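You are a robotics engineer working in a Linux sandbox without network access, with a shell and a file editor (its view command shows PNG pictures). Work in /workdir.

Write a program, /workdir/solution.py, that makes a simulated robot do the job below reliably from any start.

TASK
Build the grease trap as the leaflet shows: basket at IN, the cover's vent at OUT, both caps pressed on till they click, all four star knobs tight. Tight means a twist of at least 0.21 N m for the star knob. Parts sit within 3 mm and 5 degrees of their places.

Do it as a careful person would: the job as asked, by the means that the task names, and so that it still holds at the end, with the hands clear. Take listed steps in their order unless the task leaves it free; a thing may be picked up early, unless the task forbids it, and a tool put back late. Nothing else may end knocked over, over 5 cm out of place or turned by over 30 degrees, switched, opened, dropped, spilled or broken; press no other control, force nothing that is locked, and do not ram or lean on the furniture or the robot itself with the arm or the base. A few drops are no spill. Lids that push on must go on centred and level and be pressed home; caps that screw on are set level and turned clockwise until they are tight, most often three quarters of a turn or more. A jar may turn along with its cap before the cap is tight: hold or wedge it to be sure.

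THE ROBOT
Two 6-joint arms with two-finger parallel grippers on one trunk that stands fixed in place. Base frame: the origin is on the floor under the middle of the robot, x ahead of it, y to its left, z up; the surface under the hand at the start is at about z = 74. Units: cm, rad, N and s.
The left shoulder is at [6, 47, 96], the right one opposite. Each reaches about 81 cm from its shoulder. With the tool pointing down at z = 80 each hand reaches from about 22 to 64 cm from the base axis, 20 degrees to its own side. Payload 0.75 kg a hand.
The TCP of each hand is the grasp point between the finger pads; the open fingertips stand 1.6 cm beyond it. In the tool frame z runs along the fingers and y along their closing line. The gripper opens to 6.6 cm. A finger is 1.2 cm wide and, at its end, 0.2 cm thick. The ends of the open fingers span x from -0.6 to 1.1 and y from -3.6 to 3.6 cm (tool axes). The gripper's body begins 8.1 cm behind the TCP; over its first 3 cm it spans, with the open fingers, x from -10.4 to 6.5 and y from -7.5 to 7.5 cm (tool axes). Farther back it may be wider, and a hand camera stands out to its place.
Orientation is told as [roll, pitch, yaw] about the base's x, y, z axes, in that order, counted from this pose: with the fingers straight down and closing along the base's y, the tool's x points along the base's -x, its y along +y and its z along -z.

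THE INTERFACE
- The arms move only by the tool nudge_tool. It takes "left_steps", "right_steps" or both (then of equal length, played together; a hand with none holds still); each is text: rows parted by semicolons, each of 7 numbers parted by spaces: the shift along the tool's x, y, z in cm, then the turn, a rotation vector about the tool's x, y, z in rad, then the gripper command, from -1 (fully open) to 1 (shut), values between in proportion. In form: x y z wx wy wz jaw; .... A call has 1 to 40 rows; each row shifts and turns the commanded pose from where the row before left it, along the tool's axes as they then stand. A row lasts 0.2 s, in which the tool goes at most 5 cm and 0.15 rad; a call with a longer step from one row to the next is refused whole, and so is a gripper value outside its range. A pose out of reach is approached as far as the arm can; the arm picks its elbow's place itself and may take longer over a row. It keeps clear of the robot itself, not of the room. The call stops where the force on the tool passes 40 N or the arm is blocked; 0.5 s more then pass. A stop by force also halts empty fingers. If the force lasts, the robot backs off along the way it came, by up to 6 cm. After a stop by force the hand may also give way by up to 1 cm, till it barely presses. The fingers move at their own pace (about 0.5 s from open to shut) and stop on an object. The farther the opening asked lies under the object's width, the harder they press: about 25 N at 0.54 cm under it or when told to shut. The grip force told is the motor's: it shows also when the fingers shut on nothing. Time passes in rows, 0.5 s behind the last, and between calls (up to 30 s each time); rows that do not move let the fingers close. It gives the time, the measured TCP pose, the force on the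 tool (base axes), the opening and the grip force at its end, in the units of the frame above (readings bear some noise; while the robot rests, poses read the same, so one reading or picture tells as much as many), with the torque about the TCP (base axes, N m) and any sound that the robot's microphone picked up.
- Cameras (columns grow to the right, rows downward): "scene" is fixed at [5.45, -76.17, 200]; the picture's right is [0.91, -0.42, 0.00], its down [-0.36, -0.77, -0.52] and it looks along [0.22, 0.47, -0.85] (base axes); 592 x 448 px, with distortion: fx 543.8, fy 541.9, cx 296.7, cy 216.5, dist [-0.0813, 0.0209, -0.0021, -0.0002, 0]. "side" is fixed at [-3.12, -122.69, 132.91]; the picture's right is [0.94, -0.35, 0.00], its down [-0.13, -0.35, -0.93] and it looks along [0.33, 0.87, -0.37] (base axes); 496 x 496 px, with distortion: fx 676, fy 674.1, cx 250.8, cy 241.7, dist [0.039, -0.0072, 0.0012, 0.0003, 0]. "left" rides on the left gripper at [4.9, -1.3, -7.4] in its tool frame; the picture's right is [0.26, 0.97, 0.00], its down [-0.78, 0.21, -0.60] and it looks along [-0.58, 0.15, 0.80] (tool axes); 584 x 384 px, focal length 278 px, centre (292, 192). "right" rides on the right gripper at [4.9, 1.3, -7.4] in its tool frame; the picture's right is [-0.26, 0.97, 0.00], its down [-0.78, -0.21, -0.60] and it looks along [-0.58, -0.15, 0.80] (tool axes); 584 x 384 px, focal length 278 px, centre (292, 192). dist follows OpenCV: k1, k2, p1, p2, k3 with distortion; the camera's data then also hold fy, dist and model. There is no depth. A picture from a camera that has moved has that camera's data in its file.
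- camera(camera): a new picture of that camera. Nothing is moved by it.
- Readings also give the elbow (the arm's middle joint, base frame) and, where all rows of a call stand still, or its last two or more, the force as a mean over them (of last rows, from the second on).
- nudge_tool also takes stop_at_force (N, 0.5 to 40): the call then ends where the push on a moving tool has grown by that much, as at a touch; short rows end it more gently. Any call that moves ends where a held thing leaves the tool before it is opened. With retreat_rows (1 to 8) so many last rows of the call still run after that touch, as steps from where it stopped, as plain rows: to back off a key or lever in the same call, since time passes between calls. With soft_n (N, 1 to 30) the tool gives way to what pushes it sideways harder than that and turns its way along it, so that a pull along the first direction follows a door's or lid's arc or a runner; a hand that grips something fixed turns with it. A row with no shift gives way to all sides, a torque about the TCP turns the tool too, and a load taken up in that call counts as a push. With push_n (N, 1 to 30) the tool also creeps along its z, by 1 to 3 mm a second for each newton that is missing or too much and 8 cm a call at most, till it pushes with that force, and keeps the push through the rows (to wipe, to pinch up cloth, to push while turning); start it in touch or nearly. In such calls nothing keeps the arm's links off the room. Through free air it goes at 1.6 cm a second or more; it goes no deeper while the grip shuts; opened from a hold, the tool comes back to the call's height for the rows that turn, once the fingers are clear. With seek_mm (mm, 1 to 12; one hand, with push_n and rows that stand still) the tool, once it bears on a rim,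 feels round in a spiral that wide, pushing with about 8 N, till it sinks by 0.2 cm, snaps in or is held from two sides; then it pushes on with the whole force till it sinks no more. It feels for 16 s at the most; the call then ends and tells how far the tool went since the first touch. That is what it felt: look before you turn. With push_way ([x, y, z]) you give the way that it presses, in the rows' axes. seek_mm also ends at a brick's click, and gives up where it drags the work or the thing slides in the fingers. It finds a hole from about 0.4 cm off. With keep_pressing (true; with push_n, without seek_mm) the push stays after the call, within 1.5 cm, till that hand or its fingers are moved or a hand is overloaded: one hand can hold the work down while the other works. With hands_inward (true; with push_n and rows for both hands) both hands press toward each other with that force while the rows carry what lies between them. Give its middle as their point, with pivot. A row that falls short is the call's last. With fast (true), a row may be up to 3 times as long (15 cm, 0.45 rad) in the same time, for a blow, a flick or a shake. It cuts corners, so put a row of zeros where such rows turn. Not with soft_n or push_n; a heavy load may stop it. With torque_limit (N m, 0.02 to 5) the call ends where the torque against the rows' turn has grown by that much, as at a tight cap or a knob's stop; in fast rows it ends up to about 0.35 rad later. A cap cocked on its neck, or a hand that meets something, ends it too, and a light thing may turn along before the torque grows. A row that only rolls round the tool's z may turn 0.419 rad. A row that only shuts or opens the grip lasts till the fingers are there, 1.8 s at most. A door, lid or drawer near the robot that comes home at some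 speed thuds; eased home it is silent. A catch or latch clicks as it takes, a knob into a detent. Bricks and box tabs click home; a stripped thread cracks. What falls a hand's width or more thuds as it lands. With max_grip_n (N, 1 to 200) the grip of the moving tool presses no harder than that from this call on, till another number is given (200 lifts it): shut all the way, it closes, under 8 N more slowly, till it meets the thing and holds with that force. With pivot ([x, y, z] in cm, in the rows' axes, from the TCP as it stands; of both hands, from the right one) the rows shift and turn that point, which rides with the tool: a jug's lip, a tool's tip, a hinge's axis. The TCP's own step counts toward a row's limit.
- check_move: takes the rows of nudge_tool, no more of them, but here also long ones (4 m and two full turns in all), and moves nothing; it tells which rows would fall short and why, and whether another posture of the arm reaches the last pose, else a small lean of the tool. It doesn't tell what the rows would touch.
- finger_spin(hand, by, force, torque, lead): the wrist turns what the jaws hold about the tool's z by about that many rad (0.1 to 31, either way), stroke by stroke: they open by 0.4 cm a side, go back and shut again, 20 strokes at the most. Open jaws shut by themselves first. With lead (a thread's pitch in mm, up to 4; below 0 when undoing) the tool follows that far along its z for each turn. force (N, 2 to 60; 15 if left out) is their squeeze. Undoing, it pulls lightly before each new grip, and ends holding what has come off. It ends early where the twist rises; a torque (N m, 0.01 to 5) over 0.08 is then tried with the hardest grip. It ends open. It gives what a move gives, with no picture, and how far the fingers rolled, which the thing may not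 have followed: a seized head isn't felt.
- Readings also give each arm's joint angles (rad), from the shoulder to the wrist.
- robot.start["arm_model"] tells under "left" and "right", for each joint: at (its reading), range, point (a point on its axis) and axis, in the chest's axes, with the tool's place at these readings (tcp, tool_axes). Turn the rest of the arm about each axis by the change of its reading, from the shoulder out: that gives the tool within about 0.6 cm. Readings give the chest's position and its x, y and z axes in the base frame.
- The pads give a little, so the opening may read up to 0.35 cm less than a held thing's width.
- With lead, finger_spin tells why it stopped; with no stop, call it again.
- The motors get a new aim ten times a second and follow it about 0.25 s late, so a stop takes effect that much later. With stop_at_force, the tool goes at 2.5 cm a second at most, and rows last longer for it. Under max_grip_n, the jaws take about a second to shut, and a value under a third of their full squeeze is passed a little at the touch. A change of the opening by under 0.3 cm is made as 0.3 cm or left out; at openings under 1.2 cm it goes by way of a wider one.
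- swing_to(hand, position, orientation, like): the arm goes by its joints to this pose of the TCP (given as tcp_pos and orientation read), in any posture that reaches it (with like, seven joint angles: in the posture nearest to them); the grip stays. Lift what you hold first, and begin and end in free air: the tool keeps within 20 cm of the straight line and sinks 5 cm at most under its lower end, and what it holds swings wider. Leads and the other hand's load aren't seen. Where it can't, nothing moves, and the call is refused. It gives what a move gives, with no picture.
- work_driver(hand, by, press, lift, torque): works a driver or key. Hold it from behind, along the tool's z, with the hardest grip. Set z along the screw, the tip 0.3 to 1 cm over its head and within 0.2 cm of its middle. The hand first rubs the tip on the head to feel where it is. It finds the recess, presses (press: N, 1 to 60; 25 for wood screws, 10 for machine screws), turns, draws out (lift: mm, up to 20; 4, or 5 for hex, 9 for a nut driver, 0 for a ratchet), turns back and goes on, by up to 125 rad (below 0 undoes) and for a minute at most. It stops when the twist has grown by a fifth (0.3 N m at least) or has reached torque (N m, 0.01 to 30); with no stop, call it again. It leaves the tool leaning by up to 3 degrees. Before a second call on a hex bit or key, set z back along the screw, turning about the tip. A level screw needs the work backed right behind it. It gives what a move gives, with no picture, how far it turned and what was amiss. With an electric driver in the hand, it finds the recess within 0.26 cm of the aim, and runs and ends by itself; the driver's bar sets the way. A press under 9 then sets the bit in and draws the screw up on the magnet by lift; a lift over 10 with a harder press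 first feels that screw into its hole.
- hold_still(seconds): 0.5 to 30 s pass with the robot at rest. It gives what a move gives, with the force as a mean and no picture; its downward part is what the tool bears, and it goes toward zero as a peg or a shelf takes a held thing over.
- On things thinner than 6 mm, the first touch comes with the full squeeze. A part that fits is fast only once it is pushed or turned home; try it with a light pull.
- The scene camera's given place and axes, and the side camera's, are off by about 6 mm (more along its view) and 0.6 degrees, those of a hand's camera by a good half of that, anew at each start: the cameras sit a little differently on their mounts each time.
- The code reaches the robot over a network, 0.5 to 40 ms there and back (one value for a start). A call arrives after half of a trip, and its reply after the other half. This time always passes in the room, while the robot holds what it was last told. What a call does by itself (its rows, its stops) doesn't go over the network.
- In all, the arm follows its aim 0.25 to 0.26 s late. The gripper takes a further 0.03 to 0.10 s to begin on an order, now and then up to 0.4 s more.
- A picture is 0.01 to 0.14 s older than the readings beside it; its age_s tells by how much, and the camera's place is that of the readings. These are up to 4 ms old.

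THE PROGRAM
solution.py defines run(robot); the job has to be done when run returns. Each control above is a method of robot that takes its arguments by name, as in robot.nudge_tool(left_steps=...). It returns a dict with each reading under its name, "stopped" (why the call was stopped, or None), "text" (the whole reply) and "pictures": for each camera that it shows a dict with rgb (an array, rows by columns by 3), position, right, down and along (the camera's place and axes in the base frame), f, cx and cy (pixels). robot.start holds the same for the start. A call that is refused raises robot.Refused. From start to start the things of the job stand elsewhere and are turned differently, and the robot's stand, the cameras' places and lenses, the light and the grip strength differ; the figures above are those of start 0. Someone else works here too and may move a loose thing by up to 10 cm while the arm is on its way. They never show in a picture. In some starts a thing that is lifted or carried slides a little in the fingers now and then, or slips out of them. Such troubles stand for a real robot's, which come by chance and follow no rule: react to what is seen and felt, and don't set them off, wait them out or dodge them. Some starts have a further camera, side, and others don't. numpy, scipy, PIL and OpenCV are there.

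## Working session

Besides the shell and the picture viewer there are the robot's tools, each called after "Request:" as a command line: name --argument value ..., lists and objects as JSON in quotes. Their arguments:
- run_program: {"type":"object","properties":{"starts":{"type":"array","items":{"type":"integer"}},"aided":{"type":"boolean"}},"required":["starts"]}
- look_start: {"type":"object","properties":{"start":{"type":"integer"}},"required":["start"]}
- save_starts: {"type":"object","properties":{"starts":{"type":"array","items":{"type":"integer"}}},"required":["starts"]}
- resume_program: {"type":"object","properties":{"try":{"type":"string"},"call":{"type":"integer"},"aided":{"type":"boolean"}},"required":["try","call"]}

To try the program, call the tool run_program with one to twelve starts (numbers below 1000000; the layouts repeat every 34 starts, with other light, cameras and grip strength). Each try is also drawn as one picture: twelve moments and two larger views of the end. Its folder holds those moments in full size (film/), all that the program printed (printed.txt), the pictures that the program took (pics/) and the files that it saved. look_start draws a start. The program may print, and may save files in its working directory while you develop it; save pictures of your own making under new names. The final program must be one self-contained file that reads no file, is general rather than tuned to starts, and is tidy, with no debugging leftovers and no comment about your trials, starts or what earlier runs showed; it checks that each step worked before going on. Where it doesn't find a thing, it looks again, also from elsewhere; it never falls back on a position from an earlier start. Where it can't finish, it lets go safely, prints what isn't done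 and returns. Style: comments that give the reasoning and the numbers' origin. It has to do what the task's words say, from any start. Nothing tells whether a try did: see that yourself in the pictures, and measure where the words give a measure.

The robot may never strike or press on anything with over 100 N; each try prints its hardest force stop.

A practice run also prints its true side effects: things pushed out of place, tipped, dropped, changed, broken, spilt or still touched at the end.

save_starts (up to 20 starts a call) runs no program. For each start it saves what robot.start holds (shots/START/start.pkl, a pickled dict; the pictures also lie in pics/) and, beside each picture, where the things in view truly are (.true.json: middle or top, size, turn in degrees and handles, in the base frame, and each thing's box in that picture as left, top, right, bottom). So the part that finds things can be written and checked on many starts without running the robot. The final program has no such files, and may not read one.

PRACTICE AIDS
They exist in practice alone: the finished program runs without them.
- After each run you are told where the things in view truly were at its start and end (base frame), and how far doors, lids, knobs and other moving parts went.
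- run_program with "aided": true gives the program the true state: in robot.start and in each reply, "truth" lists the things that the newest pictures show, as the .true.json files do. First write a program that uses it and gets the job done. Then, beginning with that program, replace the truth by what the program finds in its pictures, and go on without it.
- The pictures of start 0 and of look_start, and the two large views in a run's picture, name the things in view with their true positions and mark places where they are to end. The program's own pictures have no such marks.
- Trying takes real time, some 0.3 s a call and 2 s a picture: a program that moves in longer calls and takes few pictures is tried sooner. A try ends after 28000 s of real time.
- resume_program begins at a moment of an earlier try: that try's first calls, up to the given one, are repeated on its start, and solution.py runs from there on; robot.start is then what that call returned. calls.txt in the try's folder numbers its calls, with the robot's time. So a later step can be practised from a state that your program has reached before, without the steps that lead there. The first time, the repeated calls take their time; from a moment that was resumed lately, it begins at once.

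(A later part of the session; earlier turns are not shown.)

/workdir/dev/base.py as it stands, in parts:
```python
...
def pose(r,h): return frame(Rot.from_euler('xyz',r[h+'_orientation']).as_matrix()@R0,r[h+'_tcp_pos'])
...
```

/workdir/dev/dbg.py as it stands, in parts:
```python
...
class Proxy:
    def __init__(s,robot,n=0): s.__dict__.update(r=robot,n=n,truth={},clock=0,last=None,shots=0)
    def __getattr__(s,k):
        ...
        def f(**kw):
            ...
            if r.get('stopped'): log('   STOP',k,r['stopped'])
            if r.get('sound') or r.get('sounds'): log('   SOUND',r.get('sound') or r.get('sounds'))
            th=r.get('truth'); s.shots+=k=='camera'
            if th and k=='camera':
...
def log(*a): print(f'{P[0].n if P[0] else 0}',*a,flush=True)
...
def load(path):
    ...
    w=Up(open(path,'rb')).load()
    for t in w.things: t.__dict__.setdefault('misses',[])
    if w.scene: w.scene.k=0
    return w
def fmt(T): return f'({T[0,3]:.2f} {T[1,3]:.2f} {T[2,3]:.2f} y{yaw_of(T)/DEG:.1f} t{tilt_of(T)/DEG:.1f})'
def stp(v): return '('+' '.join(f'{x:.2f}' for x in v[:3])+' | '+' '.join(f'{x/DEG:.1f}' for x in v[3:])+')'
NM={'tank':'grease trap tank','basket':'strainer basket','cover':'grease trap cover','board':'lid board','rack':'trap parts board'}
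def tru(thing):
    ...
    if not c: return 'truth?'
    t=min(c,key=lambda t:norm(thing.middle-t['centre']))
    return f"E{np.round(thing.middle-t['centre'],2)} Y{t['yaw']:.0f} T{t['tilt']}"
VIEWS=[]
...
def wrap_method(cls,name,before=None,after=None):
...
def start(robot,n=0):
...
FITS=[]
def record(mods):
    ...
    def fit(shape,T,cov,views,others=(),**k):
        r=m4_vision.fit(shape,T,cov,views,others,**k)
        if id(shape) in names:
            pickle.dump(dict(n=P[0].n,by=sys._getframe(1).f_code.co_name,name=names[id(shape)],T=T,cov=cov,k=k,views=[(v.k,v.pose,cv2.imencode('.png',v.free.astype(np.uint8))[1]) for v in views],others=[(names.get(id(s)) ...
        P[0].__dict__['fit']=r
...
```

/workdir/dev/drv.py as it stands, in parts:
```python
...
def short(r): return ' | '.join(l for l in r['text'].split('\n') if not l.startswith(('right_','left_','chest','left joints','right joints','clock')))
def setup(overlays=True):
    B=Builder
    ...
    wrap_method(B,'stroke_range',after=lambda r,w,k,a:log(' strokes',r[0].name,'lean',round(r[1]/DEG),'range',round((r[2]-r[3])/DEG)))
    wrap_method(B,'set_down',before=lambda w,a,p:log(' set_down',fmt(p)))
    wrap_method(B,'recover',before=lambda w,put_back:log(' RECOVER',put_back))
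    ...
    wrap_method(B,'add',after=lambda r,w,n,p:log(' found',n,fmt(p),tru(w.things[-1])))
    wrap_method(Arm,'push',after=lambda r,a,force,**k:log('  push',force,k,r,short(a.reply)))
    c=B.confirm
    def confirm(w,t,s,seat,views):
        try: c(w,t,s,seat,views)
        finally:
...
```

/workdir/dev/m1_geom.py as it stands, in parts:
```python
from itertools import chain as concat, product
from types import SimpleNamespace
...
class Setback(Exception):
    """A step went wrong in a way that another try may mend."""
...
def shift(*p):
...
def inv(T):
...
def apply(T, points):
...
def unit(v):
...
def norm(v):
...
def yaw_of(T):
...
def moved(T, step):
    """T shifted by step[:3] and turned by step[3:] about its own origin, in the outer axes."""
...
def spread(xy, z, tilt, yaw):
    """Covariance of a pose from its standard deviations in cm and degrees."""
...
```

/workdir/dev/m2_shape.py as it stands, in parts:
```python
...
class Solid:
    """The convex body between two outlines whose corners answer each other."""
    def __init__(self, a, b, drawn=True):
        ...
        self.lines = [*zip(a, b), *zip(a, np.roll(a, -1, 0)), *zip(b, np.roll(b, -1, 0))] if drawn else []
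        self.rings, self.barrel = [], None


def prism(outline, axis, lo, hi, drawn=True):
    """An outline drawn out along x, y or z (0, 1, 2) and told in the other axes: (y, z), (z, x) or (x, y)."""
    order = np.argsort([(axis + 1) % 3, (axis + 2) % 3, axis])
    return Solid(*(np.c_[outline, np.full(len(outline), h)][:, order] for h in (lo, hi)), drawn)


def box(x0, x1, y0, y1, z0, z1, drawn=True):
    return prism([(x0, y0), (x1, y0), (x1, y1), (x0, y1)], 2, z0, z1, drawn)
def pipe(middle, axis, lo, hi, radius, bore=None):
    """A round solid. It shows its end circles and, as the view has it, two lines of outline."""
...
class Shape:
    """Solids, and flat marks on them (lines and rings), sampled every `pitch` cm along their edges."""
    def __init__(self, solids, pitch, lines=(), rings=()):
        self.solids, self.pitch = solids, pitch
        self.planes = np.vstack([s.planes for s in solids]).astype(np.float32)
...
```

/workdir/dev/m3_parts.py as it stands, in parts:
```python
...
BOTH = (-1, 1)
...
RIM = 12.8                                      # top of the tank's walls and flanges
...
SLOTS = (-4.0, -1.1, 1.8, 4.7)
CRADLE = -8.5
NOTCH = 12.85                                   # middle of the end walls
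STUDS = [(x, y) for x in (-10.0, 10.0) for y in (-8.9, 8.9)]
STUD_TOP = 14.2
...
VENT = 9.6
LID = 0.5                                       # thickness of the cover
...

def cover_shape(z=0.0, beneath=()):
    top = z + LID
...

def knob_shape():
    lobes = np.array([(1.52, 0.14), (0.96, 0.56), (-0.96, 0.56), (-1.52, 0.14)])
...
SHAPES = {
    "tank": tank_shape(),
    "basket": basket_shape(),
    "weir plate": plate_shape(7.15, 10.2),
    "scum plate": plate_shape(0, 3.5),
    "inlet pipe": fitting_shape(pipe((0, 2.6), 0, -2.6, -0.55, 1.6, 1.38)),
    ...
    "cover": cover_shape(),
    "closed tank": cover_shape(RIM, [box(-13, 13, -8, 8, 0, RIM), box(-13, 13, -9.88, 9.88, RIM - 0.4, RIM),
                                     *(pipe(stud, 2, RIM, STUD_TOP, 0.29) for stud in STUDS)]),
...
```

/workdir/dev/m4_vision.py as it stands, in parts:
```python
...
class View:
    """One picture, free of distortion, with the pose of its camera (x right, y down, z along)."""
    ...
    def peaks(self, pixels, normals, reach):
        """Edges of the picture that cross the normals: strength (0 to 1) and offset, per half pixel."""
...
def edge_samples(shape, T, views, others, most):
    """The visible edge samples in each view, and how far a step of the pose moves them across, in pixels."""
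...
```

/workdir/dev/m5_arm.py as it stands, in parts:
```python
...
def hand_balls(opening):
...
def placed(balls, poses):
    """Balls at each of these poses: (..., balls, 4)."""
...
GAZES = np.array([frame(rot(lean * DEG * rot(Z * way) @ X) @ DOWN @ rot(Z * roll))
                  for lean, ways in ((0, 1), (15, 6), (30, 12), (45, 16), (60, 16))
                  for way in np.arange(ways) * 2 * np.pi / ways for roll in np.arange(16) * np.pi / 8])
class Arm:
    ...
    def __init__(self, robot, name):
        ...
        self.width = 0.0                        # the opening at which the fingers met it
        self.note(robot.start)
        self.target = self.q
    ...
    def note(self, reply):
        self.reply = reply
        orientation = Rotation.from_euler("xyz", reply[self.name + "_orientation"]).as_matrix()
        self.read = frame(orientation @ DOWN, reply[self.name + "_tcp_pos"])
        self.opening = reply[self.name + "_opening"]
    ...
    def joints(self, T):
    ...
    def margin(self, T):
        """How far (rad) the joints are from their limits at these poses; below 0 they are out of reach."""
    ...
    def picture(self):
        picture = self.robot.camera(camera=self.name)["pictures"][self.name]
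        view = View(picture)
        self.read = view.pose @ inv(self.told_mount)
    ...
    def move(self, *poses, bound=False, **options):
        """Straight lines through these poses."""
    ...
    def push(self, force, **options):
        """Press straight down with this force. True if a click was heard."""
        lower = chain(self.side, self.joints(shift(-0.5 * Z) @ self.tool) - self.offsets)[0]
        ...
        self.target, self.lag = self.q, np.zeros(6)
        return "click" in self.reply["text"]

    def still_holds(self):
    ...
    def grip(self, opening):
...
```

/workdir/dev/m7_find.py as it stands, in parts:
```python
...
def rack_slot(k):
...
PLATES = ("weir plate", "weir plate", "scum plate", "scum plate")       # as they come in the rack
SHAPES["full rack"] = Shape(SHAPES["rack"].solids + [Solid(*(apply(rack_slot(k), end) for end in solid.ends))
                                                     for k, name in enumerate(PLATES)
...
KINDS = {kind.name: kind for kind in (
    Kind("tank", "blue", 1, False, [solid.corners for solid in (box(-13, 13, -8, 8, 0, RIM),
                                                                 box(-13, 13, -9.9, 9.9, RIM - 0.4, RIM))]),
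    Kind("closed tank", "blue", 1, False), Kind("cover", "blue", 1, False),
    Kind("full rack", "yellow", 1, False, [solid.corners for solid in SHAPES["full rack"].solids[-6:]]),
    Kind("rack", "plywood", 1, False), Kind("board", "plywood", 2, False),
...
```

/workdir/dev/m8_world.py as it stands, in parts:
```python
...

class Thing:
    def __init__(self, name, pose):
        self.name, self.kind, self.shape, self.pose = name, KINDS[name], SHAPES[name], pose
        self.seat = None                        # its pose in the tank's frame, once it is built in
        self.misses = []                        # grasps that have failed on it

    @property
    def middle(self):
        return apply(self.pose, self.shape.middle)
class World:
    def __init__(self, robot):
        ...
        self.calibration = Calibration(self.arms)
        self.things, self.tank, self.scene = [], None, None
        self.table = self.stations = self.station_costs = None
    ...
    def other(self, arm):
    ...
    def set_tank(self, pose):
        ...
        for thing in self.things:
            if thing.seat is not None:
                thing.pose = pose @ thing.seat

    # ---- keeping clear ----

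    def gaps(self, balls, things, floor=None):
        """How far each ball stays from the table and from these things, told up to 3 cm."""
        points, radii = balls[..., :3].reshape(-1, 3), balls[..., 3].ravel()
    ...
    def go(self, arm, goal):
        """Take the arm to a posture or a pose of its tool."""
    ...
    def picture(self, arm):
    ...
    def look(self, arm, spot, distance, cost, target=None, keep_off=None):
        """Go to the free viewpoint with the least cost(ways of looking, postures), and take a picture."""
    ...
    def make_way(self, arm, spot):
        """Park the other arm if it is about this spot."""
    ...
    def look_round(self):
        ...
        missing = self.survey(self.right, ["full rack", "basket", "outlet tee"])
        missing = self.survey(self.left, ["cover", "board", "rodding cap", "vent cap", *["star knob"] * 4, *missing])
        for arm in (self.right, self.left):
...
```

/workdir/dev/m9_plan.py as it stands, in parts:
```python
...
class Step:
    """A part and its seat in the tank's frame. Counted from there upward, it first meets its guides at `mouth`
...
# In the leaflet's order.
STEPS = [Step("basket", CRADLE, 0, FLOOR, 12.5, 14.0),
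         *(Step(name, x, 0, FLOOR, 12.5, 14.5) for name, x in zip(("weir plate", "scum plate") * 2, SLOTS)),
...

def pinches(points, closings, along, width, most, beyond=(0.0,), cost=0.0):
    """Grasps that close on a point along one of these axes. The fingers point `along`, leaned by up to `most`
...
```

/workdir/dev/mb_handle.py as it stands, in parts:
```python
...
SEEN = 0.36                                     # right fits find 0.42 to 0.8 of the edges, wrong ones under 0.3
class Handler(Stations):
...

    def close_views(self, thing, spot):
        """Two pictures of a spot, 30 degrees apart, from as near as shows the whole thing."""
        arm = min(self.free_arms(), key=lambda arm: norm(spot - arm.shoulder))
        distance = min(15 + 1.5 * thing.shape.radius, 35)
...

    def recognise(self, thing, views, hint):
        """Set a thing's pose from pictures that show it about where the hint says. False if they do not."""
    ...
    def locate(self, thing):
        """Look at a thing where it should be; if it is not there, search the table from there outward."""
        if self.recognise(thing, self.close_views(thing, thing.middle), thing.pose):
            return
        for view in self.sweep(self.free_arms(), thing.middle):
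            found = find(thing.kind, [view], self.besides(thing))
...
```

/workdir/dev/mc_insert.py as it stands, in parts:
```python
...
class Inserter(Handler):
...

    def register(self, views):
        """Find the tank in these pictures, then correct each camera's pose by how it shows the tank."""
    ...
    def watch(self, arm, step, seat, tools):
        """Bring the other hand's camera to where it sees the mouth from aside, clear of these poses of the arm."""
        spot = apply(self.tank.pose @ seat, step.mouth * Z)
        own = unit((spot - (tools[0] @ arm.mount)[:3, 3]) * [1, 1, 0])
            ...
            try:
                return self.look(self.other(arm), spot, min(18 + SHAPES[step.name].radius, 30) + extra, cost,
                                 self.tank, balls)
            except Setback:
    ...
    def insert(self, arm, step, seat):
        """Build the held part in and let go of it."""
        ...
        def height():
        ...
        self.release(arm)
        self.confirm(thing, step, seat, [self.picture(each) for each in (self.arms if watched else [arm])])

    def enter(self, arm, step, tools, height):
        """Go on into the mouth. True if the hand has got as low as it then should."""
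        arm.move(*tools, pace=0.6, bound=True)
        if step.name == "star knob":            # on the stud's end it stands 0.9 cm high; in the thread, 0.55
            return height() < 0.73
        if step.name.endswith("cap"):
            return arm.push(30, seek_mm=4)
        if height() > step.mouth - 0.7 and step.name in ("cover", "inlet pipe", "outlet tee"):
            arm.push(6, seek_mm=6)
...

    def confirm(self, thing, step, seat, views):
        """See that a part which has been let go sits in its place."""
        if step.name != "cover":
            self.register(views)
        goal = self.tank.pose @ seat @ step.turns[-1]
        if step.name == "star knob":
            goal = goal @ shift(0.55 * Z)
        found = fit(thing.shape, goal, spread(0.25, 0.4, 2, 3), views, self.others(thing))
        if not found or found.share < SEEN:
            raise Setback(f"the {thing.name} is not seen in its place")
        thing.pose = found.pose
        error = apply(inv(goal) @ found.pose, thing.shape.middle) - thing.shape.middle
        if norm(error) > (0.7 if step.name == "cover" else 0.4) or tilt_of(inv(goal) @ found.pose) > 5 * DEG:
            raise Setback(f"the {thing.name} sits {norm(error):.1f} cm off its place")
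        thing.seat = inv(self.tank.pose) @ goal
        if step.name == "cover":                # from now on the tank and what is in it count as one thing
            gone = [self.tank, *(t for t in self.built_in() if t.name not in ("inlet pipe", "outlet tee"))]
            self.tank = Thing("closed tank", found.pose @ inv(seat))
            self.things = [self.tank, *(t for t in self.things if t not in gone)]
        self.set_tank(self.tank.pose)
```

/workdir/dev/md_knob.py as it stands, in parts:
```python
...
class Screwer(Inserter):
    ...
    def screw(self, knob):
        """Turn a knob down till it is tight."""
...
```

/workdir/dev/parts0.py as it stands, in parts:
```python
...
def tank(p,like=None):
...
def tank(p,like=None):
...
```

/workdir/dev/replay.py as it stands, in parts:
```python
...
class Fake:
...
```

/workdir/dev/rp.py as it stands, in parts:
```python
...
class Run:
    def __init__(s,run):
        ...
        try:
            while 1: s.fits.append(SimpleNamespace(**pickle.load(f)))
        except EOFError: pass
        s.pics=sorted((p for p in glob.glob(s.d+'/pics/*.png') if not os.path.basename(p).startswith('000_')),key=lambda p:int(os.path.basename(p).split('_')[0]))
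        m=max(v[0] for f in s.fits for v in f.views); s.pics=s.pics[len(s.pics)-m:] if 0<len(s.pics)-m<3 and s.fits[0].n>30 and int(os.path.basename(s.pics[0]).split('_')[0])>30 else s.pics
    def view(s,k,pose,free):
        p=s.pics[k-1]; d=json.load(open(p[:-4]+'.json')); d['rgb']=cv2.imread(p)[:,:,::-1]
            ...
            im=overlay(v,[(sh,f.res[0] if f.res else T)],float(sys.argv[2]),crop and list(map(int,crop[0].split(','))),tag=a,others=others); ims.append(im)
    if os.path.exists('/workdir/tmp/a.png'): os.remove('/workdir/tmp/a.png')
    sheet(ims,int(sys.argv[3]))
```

```bash
cd /workdir; export OMP_NUM_THREADS=1 OPENBLAS_NUM_THREADS=1; cat > tmp/t23.py <<'E'
import sys; sys.path.insert(0,'dev')
from rp import *
from scipy.linalg import eigh
R=Run(sys.argv[1]); rng=np.random.default_rng(1)
def meas(shape,T,views,others):
    S=edge_samples(shape,T,views,others,700)
    st,off=(np.vstack(a) for a in zip(*(v.peaks(p,n,8) for v,p,n,_ in S)))
    m=np.minimum((st*np.exp(-0.5*((off)/0.7)**2)).sum(1),1)
    J=unit(np.vstack([s[3] for s in S])[:,:2])
    return m.mean(),eigh((J*m[:,None]).T@J,J.T@J)[0][0]
for f in R.fits:
    if f.name=='tank' and f.by in('register','recognise') and f.res and f.cov[0,0]>0.1:
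        sh,T,cov,views,others=R.get(f)
        if len(sys.argv)>2:
            ins=[(s,p) for s,p in others if norm(p[:2,3]-T[:2,3])<14 and p[2,3]<81 and s is not SHAPES['rack']]
            others=[(s,p) for s,p in others if not any(p is q for _,q in ins)]
            sol=list(sh.solids)
            import copy
            for s,p in ins:
                A=inv(T)@p
                for so in s.solids:
                    n=Solid(*(apply(A,e) for e in so.ends),drawn=bool(so.lines))
                    if so.barrel: n.barrel=(apply(A,so.barrel[0]),apply(A,so.barrel[1]),so.barrel[2]); n.rings=[(apply(A,m),a,r) for m,a,r in so.rings]
                    sol.append(n)
            sh=Shape(sol,0.8); f.res=(fit(sh,T,cov,views,others).pose,)
        a=meas(sh,f.res[0],views,others); W=[]
        for k in range(7):
            d=rng.uniform(2,8); an=rng.uniform(0,6.3) if k>3 else k*np.pi/2+yaw_of(T); M=moved(T,np.r_[d*np.cos(an),d*np.sin(an),0,0,0,rng.normal()*0.02])@inv(T)
            o=[(s,M@p) if norm(p[:2,3]-T[:2,3])<14 else (s,p) for s,p in others]
            r=fit(sh,M@T,cov,views,o)
            if r and norm(r.pose[:3,3]-f.res[0][:3,3])>0.4: W.append(meas(sh,r.pose,views,o))
        W=np.array(W)
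        print(f.n,len(views),fmt(f.res[0]),'right %.2f/%.2f'%a,'wrong',' '.join('%.2f/%.2f'%tuple(w) for w in W))
E
python tmp/t23.py 025 > tmp/o1.txt & python tmp/t23.py 025 1 > tmp/o2.txt; wait; cat tmp/o1.txt; echo; cat tmp/o2.txt
```

```text
392 1 (39.35 -5.55 74.15 y98.3 t0.3) right 0.36/0.23 wrong 0.26/0.16 0.22/0.19 0.32/0.21 0.13/0.10 0.13/0.12 0.24/0.16 0.17/0.14
398 2 (39.45 -5.46 74.16 y98.6 t0.1) right 0.40/0.33 wrong 0.26/0.18 0.17/0.15 0.27/0.18 0.06/0.03 0.13/0.06 0.17/0.16 0.17/0.14
422 2 (39.43 -5.52 74.21 y98.7 t0.3) right 0.41/0.35 wrong 0.26/0.16 0.27/0.20 0.10/0.08 0.27/0.17 0.10/0.06 0.28/0.17
435 1 (39.25 -5.65 74.13 y98.0 t0.4) right 0.38/0.27 wrong 0.27/0.16 0.17/0.09 0.32/0.12 0.15/0.11 0.30/0.21 0.26/0.18 0.24/0.13
438 2 (39.41 -5.51 74.15 y98.9 t0.5) right 0.35/0.32 wrong 0.21/0.14 0.17/0.15 0.24/0.13 0.13/0.08 0.10/0.09 0.13/0.12 0.14/0.08
444 2 (39.44 -5.46 74.17 y98.6 t0.2) right 0.40/0.34 wrong 0.18/0.17 0.27/0.18 0.17/0.13 0.14/0.11 0.10/0.05
468 2 (39.45 -5.48 74.16 y98.6 t0.4) right 0.42/0.33 wrong 0.27/0.18 0.14/0.06 0.25/0.14 0.06/0.04 0.19/0.16 0.14/0.11 0.16/0.13
484 1 (39.25 -5.66 74.20 y98.3 t0.3) right 0.37/0.25 wrong 0.28/0.20 0.14/0.09 0.31/0.17 0.11/0.11 0.23/0.09 0.20/0.16 0.31/0.16
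490 2 (39.43 -5.44 74.16 y98.6 t0.1) right 0.40/0.34 wrong 0.24/0.15 0.10/0.06 0.28/0.18 0.15/0.13 0.26/0.16 0.11/0.05 0.09/0.06
514 2 (39.43 -5.49 74.17 y98.6 t0.3) right 0.42/0.35 wrong 0.26/0.17 0.12/0.07 0.26/0.16 0.06/0.03 0.12/0.06 0.13/0.10 0.23/0.14
530 1 (39.30 -5.65 74.17 y97.9 t0.3) right 0.39/0.30 wrong 0.23/0.09 0.16/0.16 0.31/0.16 0.15/0.12 0.11/0.09 0.15/0.11 0.29/0.25
533 2 (39.41 -5.54 74.16 y98.8 t0.5) right 0.36/0.34 wrong 0.18/0.07 0.10/0.03 0.21/0.14 0.11/0.08 0.15/0.12 0.12/0.09 0.18/0.05
536 2 (39.37 -5.45 74.10 y98.6 t0.3) right 0.37/0.34 wrong 0.19/0.08 0.11/0.04 0.29/0.13 0.11/0.08 0.13/0.11 0.26/0.18 0.23/0.17
544 2 (39.45 -5.57 74.09 y98.6 t0.3) right 0.32/0.25 wrong 0.22/0.14 0.12/0.04 0.26/0.08 0.23/0.14 0.12/0.10 0.32/0.22 0.08/0.08

392 1 (39.38 -5.46 74.13 y98.5 t0.3) right 0.46/0.45 wrong 0.23/0.21 0.25/0.20 0.27/0.23 0.15/0.10 0.16/0.10 0.17/0.16 0.18/0.17
398 2 (39.47 -5.43 74.07 y98.7 t0.3) right 0.50/0.44 wrong 0.24/0.22 0.24/0.09 0.27/0.23 0.13/0.05 0.19/0.07 0.24/0.13 0.29/0.08
422 2 (39.43 -5.45 74.19 y98.8 t0.2) right 0.48/0.44 wrong 0.26/0.26 0.29/0.09 0.26/0.23 0.16/0.07 0.26/0.26 0.18/0.04 0.26/0.24
435 1 (39.32 -5.47 74.08 y98.4 t0.3) right 0.45/0.45 wrong 0.19/0.16 0.15/0.11 0.27/0.24 0.15/0.14 0.24/0.21 0.20/0.18 0.25/0.24
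438 2 (39.45 -5.43 74.12 y98.6 t0.4) right 0.46/0.37 wrong 0.15/0.13 0.23/0.07 0.15/0.13 0.20/0.07 0.17/0.06 0.13/0.09 0.16/0.14
444 2 (39.45 -5.43 74.08 y98.7 t0.2) right 0.50/0.44 wrong 0.26/0.14 0.26/0.21 0.25/0.14 0.26/0.14 0.13/0.05
468 2 (39.45 -5.39 74.13 y98.7 t0.2) right 0.51/0.46 wrong 0.26/0.26 0.17/0.05 0.25/0.22 0.14/0.04 0.27/0.17 0.19/0.13 0.16/0.07
484 1 (39.34 -5.47 74.14 y98.5 t0.3) right 0.45/0.44 wrong 0.18/0.14 0.13/0.07 0.27/0.23 0.18/0.07 0.27/0.25 0.16/0.13 0.25/0.22
490 2 (39.45 -5.43 74.08 y98.7 t0.3) right 0.50/0.46 wrong 0.25/0.23 0.20/0.07 0.26/0.22 0.25/0.13 0.24/0.22 0.18/0.06 0.13/0.06
514 2 (39.43 -5.43 74.14 y98.7 t0.2) right 0.49/0.45 wrong 0.21/0.18 0.20/0.05 0.22/0.21 0.13/0.04 0.17/0.05 0.19/0.07 0.20/0.18
530 1 (39.37 -5.46 74.12 y98.5 t0.3) right 0.44/0.44 wrong 0.24/0.22 0.18/0.08 0.26/0.23 0.15/0.14 0.12/0.07 0.15/0.15 0.15/0.12
533 2 (39.45 -5.44 74.11 y98.6 t0.3) right 0.46/0.38 wrong 0.19/0.19 0.15/0.03 0.20/0.17 0.20/0.06 0.15/0.05 0.14/0.05 0.16/0.12
536 2 (39.40 -5.42 74.10 y98.4 t0.3) right 0.47/0.38 wrong 0.22/0.21 0.15/0.02 0.31/0.27 0.22/0.06 0.17/0.05 0.23/0.13 0.30/0.22
544 2 (39.50 -5.54 74.10 y98.5 t0.3) right 0.42/0.33 wrong 0.21/0.19 0.16/0.03 0.28/0.25 0.31/0.23 0.17/0.08 0.19/0.18 0.17/0.06
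```

```bash
cd /workdir; grep -h "confirm\|release" runs/024_start29/out.txt runs/024_start16/out.txt | cut -c1-150; grep -n "tee" runs/024_start16/out.txt | cut -c1-150 | head -20
```

```text
[66 207s c47]   release (-2.14 5.05 0.05 y0.1 t0.1) [ 6.1  3.5 -4. ] 0.29
[103 272s c50]   release (-8.68 -0.15 0.16 y0.0 t0.3) [-1.2 -1.1  5.6] 1.12
[107 276s c50]   confirm True (-8.50 0.00 0.30 y-0.0 t0.0) truth[40.9, -13.8, 80.3] y-81 t0 err[-0.09  0.11  0.12] | tank (39.53 -5.29 74.21 y98.6 t0.
[136 331s c52]   release (-4.09 -0.11 0.13 y179.7 t0.2) [-0.6 -1.2  4.9] 0.29
[140 334s c52]   confirm False (-3.45 -0.01 -0.16 y179.6 t4.7) truth[40.1, -9.3, 80.5] y-81 t0 err[ 0.04  0.08 -0.4 ] | tank (39.49 -5.32 74.18 y98.7 
[173 392s c55]   release (-4.03 -0.18 0.15 y179.7 t0.2) [2.3 2.8 8.9] 0.29
[177 396s c55]   confirm False (-3.42 -0.08 -0.12 y179.6 t4.6) truth[40.2, -9.4, 80.5] y-81 t0 err[ 0.    0.07 -0.36] | tank (39.50 -5.49 74.17 y98.6 
[210 456s c58]   release (-3.94 -0.20 0.19 y179.9 t0.2) [ 0.5 -0.5  4.5] 0.29
[214 459s c58]   confirm True (-4.00 0.00 0.30 y180.0 t0.0) truth[40.2, -9.4, 80.5] y-81 t0 err[-0.1  -0.01  0.07] | tank (39.48 -5.46 74.17 y98.7 t0.
[242 500s c60]   release (-1.12 -0.14 0.19 y179.7 t0.1) [-1.5  0.5  6.6] 0.29
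[246 504s c60]   confirm True (-1.10 -0.00 0.30 y180.0 t0.0) truth[39.7, -6.6, 80.5] y-81 t0 err[-0.03  0.03  0.04] | tank (39.48 -5.48 74.14 y98.6 t0
[276 556s c62]   release (1.85 -0.22 0.21 y-179.9 t0.5) [-0.2  1.8  6.1] 0.29
[280 559s c62]   confirm True (1.80 -0.00 0.30 y180.0 t0.0) truth[39.2, -3.6, 80.5] y-81 t0 err[-0.04 -0.14  0.06] | tank (39.44 -5.52 74.15 y98.8 t0.
[308 602s c64]   release (4.71 -0.18 0.05 y-179.8 t0.3) [1.2 1.4 5.9] 0.29
[312 606s c64]   confirm True (4.70 -0.00 0.30 y180.0 t0.0) truth[38.7, -0.8, 80.5] y-81 t0 err[ 0.   -0.05 -0.  ] | tank (39.46 -5.47 74.08 y99.0 t0.
[339 652s c65]   release (-12.82 -0.05 6.25 y179.9 t0.3) [0.6 0.3 8.5] 0.99
[343 656s c66]   confirm True (-12.85 0.00 6.40 y180.0 t0.0) truth[41.4, -18.1, 83.6] y-81 t0 err[-0.03 -0.07  0.23] | tank (39.32 -5.45 74.28 y98.8 t
[374 716s c68]   release (12.89 -0.09 6.19 y-0.1 t0.2) [-1.1  0.1  4.5] 0.99
[378 719s c68]   confirm True (12.85 -0.00 6.40 y-0.0 t0.0) truth[37.5, 6.1, 81.2] y99 t0 err[ 0.24 -0.01  0.04] | tank (39.55 -5.51 74.07 y98.8 t0.2)
[415 788s c76]   release (27.48 0.55 0.64 y-83.4 t0.3) [-1.9  1.4  9.2] 3.49
[67 214s c50]   release (3.66 -9.12 0.22 y75.9 t1.0) [ 4.9  4.7 16.1] 0.3
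[101 274s c53]   release (-8.56 0.12 0.23 y-179.7 t0.2) [ 0.1 -1.5  5.3] 1.11
[105 277s c54]   confirm True (-8.50 0.00 0.30 y180.0 t0.0) truth[26.7, 2.6, 80.3] y-9 t0 err[0.57 0.07 0.09] | tank (35.63 1.45 74.12 y-8.3 t0.5) tru
[134 326s c56]   release (-4.07 0.17 0.22 y0.2 t0.4) [-0.3  0.8  7.5] 0.3
[138 329s c56]   confirm True (-4.00 0.00 0.30 y-0.0 t0.0) truth[31.1, 2.0, 80.5] y-8 t0 err[ 0.56 -0.04  0.1 ] | tank (35.56 1.37 74.16 y-8.2 t0.6) t
[169 383s c58]   release (-1.14 0.18 0.18 y0.0 t0.3) [ 0.  -1.2  5.3] 0.3
[173 386s c58]   confirm True (-1.10 0.00 0.30 y-0.0 t0.0) truth[34.1, 1.6, 80.5] y-9 t0 err[ 0.45 -0.04  0.08] | tank (35.58 1.37 74.17 y-8.4 t0.5) t
[206 451s c60]   release (1.77 0.18 0.35 y0.1 t0.2) [-0.3 -0.4  2.4] 0.3
[210 455s c60]   confirm True (1.80 0.00 0.30 y-0.0 t0.0) truth[36.9, 1.2, 80.5] y-8 t0 err[ 0.51 -0.06  0.03] | tank (35.59 1.40 74.14 y-8.4 t0.3) tr
[239 511s c62]   release (4.72 0.14 0.31 y-0.4 t0.2) [-0.1  0.2  2.4] 0.3
[243 514s c62]   confirm True (4.70 -0.00 0.30 y-0.0 t0.0) truth[39.8, 0.5, 80.5] y-8 t0 err[ 0.48  0.16 -0.02] | tank (35.62 1.38 74.10 y-8.5 t0.2) t
[270 565s c64]   release (-12.91 0.07 6.15 y0.3 t0.3) [0.6 1.  5.2] 1.0
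[274 568s c65]   confirm True (-12.85 0.00 6.40 y-0.0 t0.0) truth[22.4, 3.1, 83.6] y-8 t0 err[0.54 0.09 0.27] | tank (35.54 1.34 74.13 y-8.3 t0.6) tru
[289 601s c66]   release (-3.64 5.29 0.02 y-81.9 t0.5) [-2.5  6.1 -4.3] 0.3
3:[42 130s c14]  found outlet tee (29.25 -34.71 75.63 y92.1 t57.7) truth[28.8, -35.4, 76.8] y92 t58 err[-0.05  0.33  0.07]
107:[274 568s c65] === WORK 6 outlet tee
115:[301 629s c67]  recognise outlet tee True (29.23 -34.65 75.32 y92.5 t57.4) truth[28.8, -35.4, 76.8] y92 t58 err[-0.06  0.38 -0.25]
116:[301 629s c67]  take right outlet tee 412
117:outlet tee: the fingers missed the outlet tee
120:[318 667s c68] === WORK 6 outlet tee
123:[322 675s c69]  recognise outlet tee True (29.26 -34.64 75.29 y92.4 t57.4) truth[28.8, -35.4, 76.8] y92 t58 err[-0.04  0.39 -0.27]
124:[322 675s c69]  take right outlet tee 412
125:outlet tee: the fingers missed the outlet tee
128:[339 713s c69] === WORK 6 outlet tee
131:[343 721s c70]  recognise outlet tee True (29.30 -34.59 75.52 y91.7 t57.7) truth[28.8, -35.4, 76.8] y92 t58 err[-0.    0.45 -0.05]
132:[343 721s c70]  take right outlet tee 412
133:outlet tee: the fingers missed the outlet tee
136:[360 762s c71] === WORK 6 outlet tee
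139:[364 770s c72]  recognise outlet tee True (29.27 -34.64 75.26 y92.2 t57.5) truth[28.8, -35.4, 76.8] y92 t58 err[-0.02  0.39 -0.3 ]
140:[364 770s c72]  take right outlet tee 412
141:outlet tee: the fingers missed the outlet tee
144:[381 808s c73] === WORK 6 outlet tee
147:[385 816s c74]  recognise outlet tee True (29.30 -34.57 75.52 y91.8 t57.7) truth[28.8, -35.4, 76.8] y92 t58 err[-0.    0.47 -0.04]
148:[385 816s c74]  take right outlet tee 412
```

```bash
cd /workdir; cat > tmp/ed.py <<'E'
def sub(path,*pairs):
    p='/workdir/dev/'+path; s=open(p).read()
    for a,b in zip(pairs[::2],pairs[1::2]):
        assert s.count(a)==1,(path,s.count(a),a[:80])
        s=s.replace(a,b)
    open(p,'w').write(s)
def cut(path,a,b,new):
    """Replace from the start of a up to (not including) b; b=None: to the end."""
    p='/workdir/dev/'+path; s=open(p).read()
    assert s.count(a)==1,(path,s.count(a),a); i=s.index(a); j=len(s) if b is None else s.index(b,i+1)
    open(p,'w').write(s[:i]+new+s[j:])
E
git init -q dev 2>/dev/null; (cd dev; git add -A . >/dev/null 2>&1; git -c user.name=a -c user.email=a@b commit -qm base) 2>/dev/null || cp -r dev tmp/dev_bak0
python - <<'E'
import sys; sys.path.insert(0,'/workdir/tmp')
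from ed import *
sub('m1_geom.py','from itertools import chain','from copy import copy\nfrom itertools import chain')
sub('m2_shape.py','''        self.rings, self.barrel = [], None

''','''        self.rings, self.barrel = [], None

    def at(self, T):
        """A copy at another pose, which has to leave the axes of its rings as they are."""
        solid = Solid(*apply(T, self.ends), drawn=bool(self.lines))
        solid.rings = [(apply(T, middle), *rest) for middle, *rest in self.rings]
        solid.barrel = self.barrel and (*apply(T, self.barrel[:2]), self.barrel[2])
        return solid

''','self.solids, self.pitch = solids, pitch','self.solids, self.pitch, self.lines, self.rings = solids, pitch, lines, rings')
open('/workdir/dev/m2_shape.py','a').write('''

def joined(parts, pitch):
    """One shape out of several, each given as (shape, pose)."""
    return Shape([solid.at(T) for shape, T in parts for solid in shape.solids], pitch,
                 [apply(T, line) for shape, T in parts for line in shape.lines],
                 [(apply(T, middle), *rest) for shape, T in parts for middle, *rest in shape.rings])
''')
cut('m3_parts.py','def cover_shape','def knob_shape','''def cover_shape():
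    solids = [box(-13, 13, -9.9, 9.9, 0, LID), box(-4.45, 4.45, -0.68, 0.68, 3.0, 4.05),
              *(box(s * 3.05, s * 4.15, -0.6, 0.6, LID, 3.0) for s in BOTH),
              pipe((VENT, 0), 2, LID, 0.85, 1.5), pipe((VENT, 0), 2, 0.85, 1.85, 1.02, 0.72)]
    label = [(-6.05, -6.53, LID), (6.05, -6.53, LID), (6.05, -3.5, LID), (-6.05, -3.5, LID)]
    return Shape(solids, 0.5, list(zip(label, np.roll(label, 1, 0))),
                 [(np.array([*stud, LID]), 2, 0.35) for stud in STUDS])


def closed_tank_shape():
    hull = Shape([box(-13, 13, -8, 8, 0, RIM), box(-13, 13, -9.88, 9.88, RIM - 0.4, RIM),
                  *(pipe(stud, 2, RIM, STUD_TOP, 0.29) for stud in STUDS)], 0.5)
    return joined([(cover_shape(), shift(RIM * Z)), (hull, np.eye(4))], 0.5)


''')
cut('m3_parts.py','    "closed tank": cover_shape','    "star knob"','    "closed tank": closed_tank_shape(),\n')
cut('m7_find.py','SHAPES["full rack"] =','KINDS =','''SHAPES["full rack"] = joined([(SHAPES["rack"], np.eye(4)),
                              *((SHAPES[name], rack_slot(k)) for k, name in enumerate(PLATES))], 0.7)
''')
cut('m8_world.py','class Thing:','    @property','''class Thing:
    def __init__(self, name, pose):
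        self.name, self.kind, self.shape, self.pose = name, copy(KINDS[name]), SHAPES[name], pose
        self.seat = None                        # its pose in the tank's frame, once it is built in
        self.misses = []                        # grasps that have failed on it

''')
sub('m8_world.py','''    # ---- keeping clear ----
''','''    def absorb(self, part):
        """A finished part counts as a piece of the tank; its bright edges help to see where that stands."""
        self.things.remove(part)
        self.pieces.append(part)
        if part.name == "cover":                # only the pipes' plates stay in sight
            self.things[0] = self.tank = Thing("closed tank", self.tank.pose)
            self.pieces = [piece for piece in self.pieces if piece.name in ("inlet pipe", "outlet tee")]
        bare = SHAPES[self.tank.name]
        self.tank.shape = self.tank.kind.shape = joined(
            [(bare, np.eye(4)), *((piece.shape, piece.seat) for piece in self.pieces)], bare.pitch)

    # ---- keeping clear ----
''','self.things, self.tank, self.scene = [], None, None','self.things, self.pieces, self.tank, self.scene = [], [], None, None')
cut('m9_plan.py','STEPS = [','def pinches','''STEPS = [Step("basket", CRADLE, 0, 0.2, 12.6, 14.3),
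         *(Step(name, x, 0, 0.2, 12.6, 15.0) for name, x in zip(("weir plate", "scum plate") * 2, SLOTS)),
         Step("inlet pipe", -NOTCH, 0, 6.2, 6.6, 8.4), Step("outlet tee", NOTCH, 0, 6.2, 6.6, 13.0),
         Step("rodding cap", VENT, 0, 10.1, 0.7, 4.0), Step("cover", 0, 0, RIM, 1.4, 3.5),
         *(Step("star knob", x, y, RIM + LID, 0.9, 2.8, twist=0.6) for x, y in STUDS),
         Step("vent cap", VENT, 0, RIM + 0.85, 1.0, 2.8)]


''')
sub('m5_arm.py','''        self.reply = reply
        orientation''','''        self.reply = reply
        self.listen(reply)
        orientation''','''    @property
    def q(self):''','''    def listen(self, reply):
        heard = " ".join(line for line in reply["text"].splitlines() if line.startswith("heard"))
        self.clicked = self.clicked or "snap" in heard or "click" in heard

    @property
    def q(self):''','''        self.note(robot.start)''','''        self.clicked = False                    # whether a catch was heard since this was last reset
        self.note(robot.start)''','''        picture = self.robot.camera(camera=self.name)["pictures"][self.name]
        view = View(picture)''','''        reply = self.robot.camera(camera=self.name)
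        self.listen(reply)
        view = View(reply["pictures"][self.name])''','''"""Press straight down with this force. True if a click was heard."""''','''"""Press straight down with this force."""''','''        return "click" in self.reply["text"]
''','')
sub('mc_insert.py','spot = apply(self.tank.pose @ seat, step.mouth * Z)','spot = apply(self.tank.pose @ seat, (step.mouth + 0.4) * Z)',
'''                return self.look(self.other(arm), spot, min(18 + SHAPES[step.name].radius, 30) + extra, cost,
                                 self.tank, balls)''','''                return self.look(self.other(arm), spot, min(18 + SHAPES[step.name].radius, 30) + extra, cost,
                                 keep_off=balls)''',
'''        self.confirm(thing, step, seat, [self.picture(each) for each in (self.arms if watched else [arm])])
''','''        thing.clicked = arm.clicked
        views = [self.picture(each) for each in (self.arms if watched else [arm])]
        if not self.confirm(thing, step, seat, views) and not self.confirm(thing, step, seat, self.close_views(thing)):
            raise Setback(f"the {thing.name} is not seen in its place")
''','''        arm.move(*tools, pace=0.6, bound=True)
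        if step.name == "star knob":''','''        arm.clicked = False
        arm.move(*tools, pace=0.6, bound=True)
        if step.name == "star knob":''','''            return arm.push(30, seek_mm=4)
''','''            if not arm.clicked:
                arm.push(30, seek_mm=4)
            return arm.clicked or height() < step.mouth - 0.35
''')
cut('mc_insert.py','    def confirm(',None,'''    def confirm(self, thing, step, seat, views):
        """True if a part that has been let go is seen in its place."""
        if step.name != "cover":
            self.register(views)
        seat = seat @ step.turns[-1] @ shift(0.55 * Z * (step.name == "star knob"))
        goal = self.tank.pose @ seat
        # The guides leave a part next to no play, but for a knob's turn; the cover has hidden the tank for a while.
        cov = {"star knob": spread(0.12, 0.3, 2, 8), "cover": spread(0.3, 0.3, 1, 1)}.get(step.name, spread(0.12, 0.3, 0.5, 1))
        found = fit(thing.shape, goal, cov, views, self.others(thing))
        if not found or found.share < SEEN:
            return False
        thing.pose = found.pose
        error = apply(inv(goal) @ found.pose, thing.shape.middle) - thing.shape.middle
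        if norm(error[:2]) > (0.7 if step.name == "cover" else 0.3) or error[2] > (0.8 if "cap" in step.name else 0.4):
            return False
        thing.seat = seat
        self.set_tank(found.pose @ inv(seat) if step.name == "cover" else self.tank.pose)
        return True

    def press(self, cap):
        """Press a cap home with the shut fingertips."""
        spot = apply(cap.pose, cap.shape.corners[:, 2].max() * Z)
        tools = shift(spot) @ GAZES @ shift(-0.5, 0, -1.6)         # the middle of the fingers' ends
        free = self.gaps(placed(hand_balls(0.0), shift(0.3 * Z) @ tools), self.others(cap)).min(1) > 0.2
        costs = [np.where(free & (arm.margin(shift(3 * Z) @ tools) > 0.05) & (arm.margin(tools) > 0.05),
                          tools[:, 2, 2] + 0.01 * np.abs(arm.joints(tools)[:, 5]), np.inf) for arm in self.arms]
        k, best = np.unravel_index(np.argmin(costs), np.shape(costs))
        if costs[k][best] == np.inf:
            raise Setback(f"neither hand reaches the {cap.name}")
        arm, tool = self.arms[k], tools[best]
        self.make_way(arm, spot)
        arm.grip(0.0)
        self.go(arm, shift(3 * Z) @ tool)
        arm.clicked = False
        arm.move(shift(1.0 * Z) @ tool, tool, pace=0.8)
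        arm.push(30)
        cap.clicked = arm.clicked
        arm.move(shift(3 * Z) @ tool, pace=1.2)
        if not cap.clicked:
            raise Setback(f"the {cap.name} does not click")
''')
sub('m8_world.py','''        self.misses = []                        # grasps that have failed on it
''','''        self.misses = []                        # grasps that have failed on it
        self.clicked = False
''')
sub('mb_handle.py','''    def close_views(self, thing, spot):
        """Two pictures of a spot, 30 degrees apart, from as near as shows the whole thing."""
''','''    def close_views(self, thing):
        """Two pictures of where a thing should be, 30 degrees apart, from as near as shows all of it."""
        spot = thing.middle
''','''        if self.recognise(thing, self.close_views(thing, thing.middle), thing.pose):
            return
        for''','''        if self.recognise(thing, self.close_views(thing), thing.pose):
            return
        for''','self.close_views(thing, thing.middle)','self.close_views(thing)')
sub('me_main.py','''            if thing.seat is not None:
                return self.screw(thing) if step.name == "star knob" else None
''','''            if thing.seat is not None:
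                if step.name == "star knob":
                    self.screw(thing)
                elif step.name.endswith("cap") and not thing.clicked:
                    self.press(thing)
                return self.absorb(thing)
''')
# dev tools
sub('dbg.py',"""    for t in w.things: t.__dict__.setdefault('misses',[])
""","""    from copy import copy
    for t in w.things: t.__dict__.setdefault('misses',[]); t.__dict__.setdefault('clicked',False)
    for a in w.arms: a.__dict__.setdefault('clicked',False)
    if not hasattr(w,'pieces'):
        w.pieces=[]; w.tank.kind=copy(w.tank.kind)
        for t in list(w.things):
            if t.seat is not None: t.seat[2,3]=0.2 if t.seat[2,3]<1 else 6.2; w.absorb(t)
""","""        if id(shape) in names:
            pickle""","""        for s in [shape]+[s for s,_ in others]:
            if id(s) not in names: names[id(s)]='tank%d'%len(names); FITS.append(s); pickle.dump(dict(new=names[id(s)],shape=s),out)
        if 1:
            pickle""","""            if r.get('sound') or r.get('sounds'): log('   SOUND',r.get('sound') or r.get('sounds'))
""","""            for l in r.get('text','').splitlines():
                if l.startswith('heard'): log('   SOUND',l,r.get('heard'))
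""","s.__dict__.update(r=robot,n=n,truth={},clock=0,last=None,shots=0)","s.__dict__.update(r=robot,n=n,truth={},clock=0,last=None,shots=0); open('first_call','w').write(str(n))",
"NM={'tank':'grease trap tank',","NM={'tank':'grease trap tank','closed tank':'grease trap cover',",
"""    t=min(c,key=lambda t:norm(thing.middle-t['centre']))
    return f"E{np.round(thing.middle-t['centre'],2)} Y""","""    m=apply(thing.pose,[0,0,14.83] if thing.name=='closed tank' else m3_parts.SHAPES[thing.name].middle)
    t=min(c,key=lambda t:norm(m-t['centre']))
    return f"E{np.round(m-t['centre'],2)} Y""")
sub('rp.py',"""            while 1: s.fits.append(SimpleNamespace(**pickle.load(f)))""","""            while 1:
                d=pickle.load(f)
                if 'new' in d: SHAPES[d['new']]=d['shape']
                else: s.fits.append(SimpleNamespace(**d))""")
cut('rp.py','        m=max(v[0]','    def view',"        if not os.path.exists(s.d+'/first_call') or int(open(s.d+'/first_call').read()): s.pics=s.pics[1:] if len(s.pics)>max(v[0] for f in s.fits for v in f.views) else s.pics\n")
sub('drv.py',"""        try: c(w,t,s,seat,views)""","""        try: return c(w,t,s,seat,views)""","log('  push',force,k,r,short(a.reply))","log('  push',force,k,a.clicked,short(a.reply)[:130])",
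"    wrap_method(B,'set_down'","    wrap_method(B,'press',before=lambda w,c:log(' PRESS'))\n    wrap_method(B,'set_down'")
E
grep -n "in_work\|\.middle" dev/m8_world.py | head; python tmp/mk.py "'024_start29',378"; cd dev; python -c "import drv"
```

```text
19:        return apply(self.pose, self.shape.middle)
69:            near = np.flatnonzero((np.abs(local - shape.middle) - shape.half).max(1) - radii < gaps)
249:        self.table = ConvexHull(np.vstack([*points, *(thing.middle for thing in self.things)])[:, :2]).equations
```

```bash
cd /workdir; python -c "
import pickle; d=pickle.load(open('shots/0/start.pkl','rb')); print(d.keys())"
```

```text
dict_keys(['stopped', 'text', 'clock', 'left_tcp_pos', 'left_orientation', 'left_ft_force', 'left_torque', 'left_opening', 'left_gripper_force', 'left_joint angles', 'left_elbow', 'right_tcp_pos', 'right_orientation', 'right_ft_force', 'right_torque', 'right_opening', 'right_gripper_force', 'right_joint angles', 'right_elbow', 'chest position', 'chest axes', 'pictures', 'arm_model'])
```

Request:
resume_program --try "024_start29" --call 378 --aided true

```text
start 29: the program ran to its end; ended at 1266 s after 216 calls; force stops 0; side effects: none; picture: runs/026_start29/film.png
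truly, at the start (base frame, cm): grease trap tank middle [43.8, -2.3, 81.2], turned 100.0 degrees; strainer basket middle [57.4, -48.1, 80.6], turned -120.0 degrees; weir plate middle [57.5, -23.4, 80.9], turned -90.0 degrees; scum plate middle [57.5, -30.6, 80.9], turned -90.0 degrees; weir plate middle [57.5, -27.0, 80.9], turned -90.0 degrees; scum plate middle [57.5, -34.2, 80.9], turned -90.0 degrees; inlet pipe middle [41.0, -25.9, 79.2], turned -90.0 degrees; outlet tee middle [33.3, -55.6, 76.3], turned -15.0 degrees; grease trap cover middle [55.5, 30.0, 76.8], turned -90.0 degrees; rodding cap middle [34.7, 21.5, 75.9], turned -4.0 degrees; star knob middle [45.3, 48.9, 74.8], turned -92.0 degrees; star knob middle [36.8, 49.1, 74.8], turned 45.0 degrees; star knob middle [42.5, 34.4, 75.6], turned 180.0 degrees; star knob middle [33.3, 32.8, 75.2], turned -116.0 degrees; vent cap middle [39.5, 19.0, 75.6], turned -180.0 degrees; lid board middle [50.0, 30.0, 74.4], turned -90.0 degrees
truly, at the end (base frame, cm): grease trap tank middle [37.3, 0.6, 81.2], turned 88.0 degrees; strainer basket middle [37.1, -8.0, 80.3], turned -92.0 degrees; weir plate middle [37.3, -3.5, 80.5], turned -92.0 degrees; scum plate middle [37.6, 5.3, 80.5], turned -92.0 degrees; weir plate middle [37.5, 2.4, 80.5], turned -92.0 degrees; scum plate middle [37.4, -0.6, 80.5], turned -92.0 degrees; inlet pipe middle [36.8, -12.3, 83.6], turned -92.0 degrees; outlet tee middle [37.7, 12.2, 81.2], turned 88.0 degrees; grease trap cover middle [37.2, 0.5, 89.0], turned 88.0 degrees; rodding cap middle [37.7, 10.2, 85.4], turned -36.0 degrees; star knob middle [45.3, 48.9, 74.8], turned -92.0 degrees; star knob middle [36.8, 49.1, 74.8], turned 45.0 degrees; star knob middle [42.5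, 34.4, 75.6], turned 180.0 degrees; star knob middle [45.8, -9.8, 88.7], turned -83.0 degrees; vent cap middle [39.5, 19.0, 75.6], turned 180.0 degrees; trap parts board middle [50.0, -33.9, 79.1], turned -90.0 degrees
```

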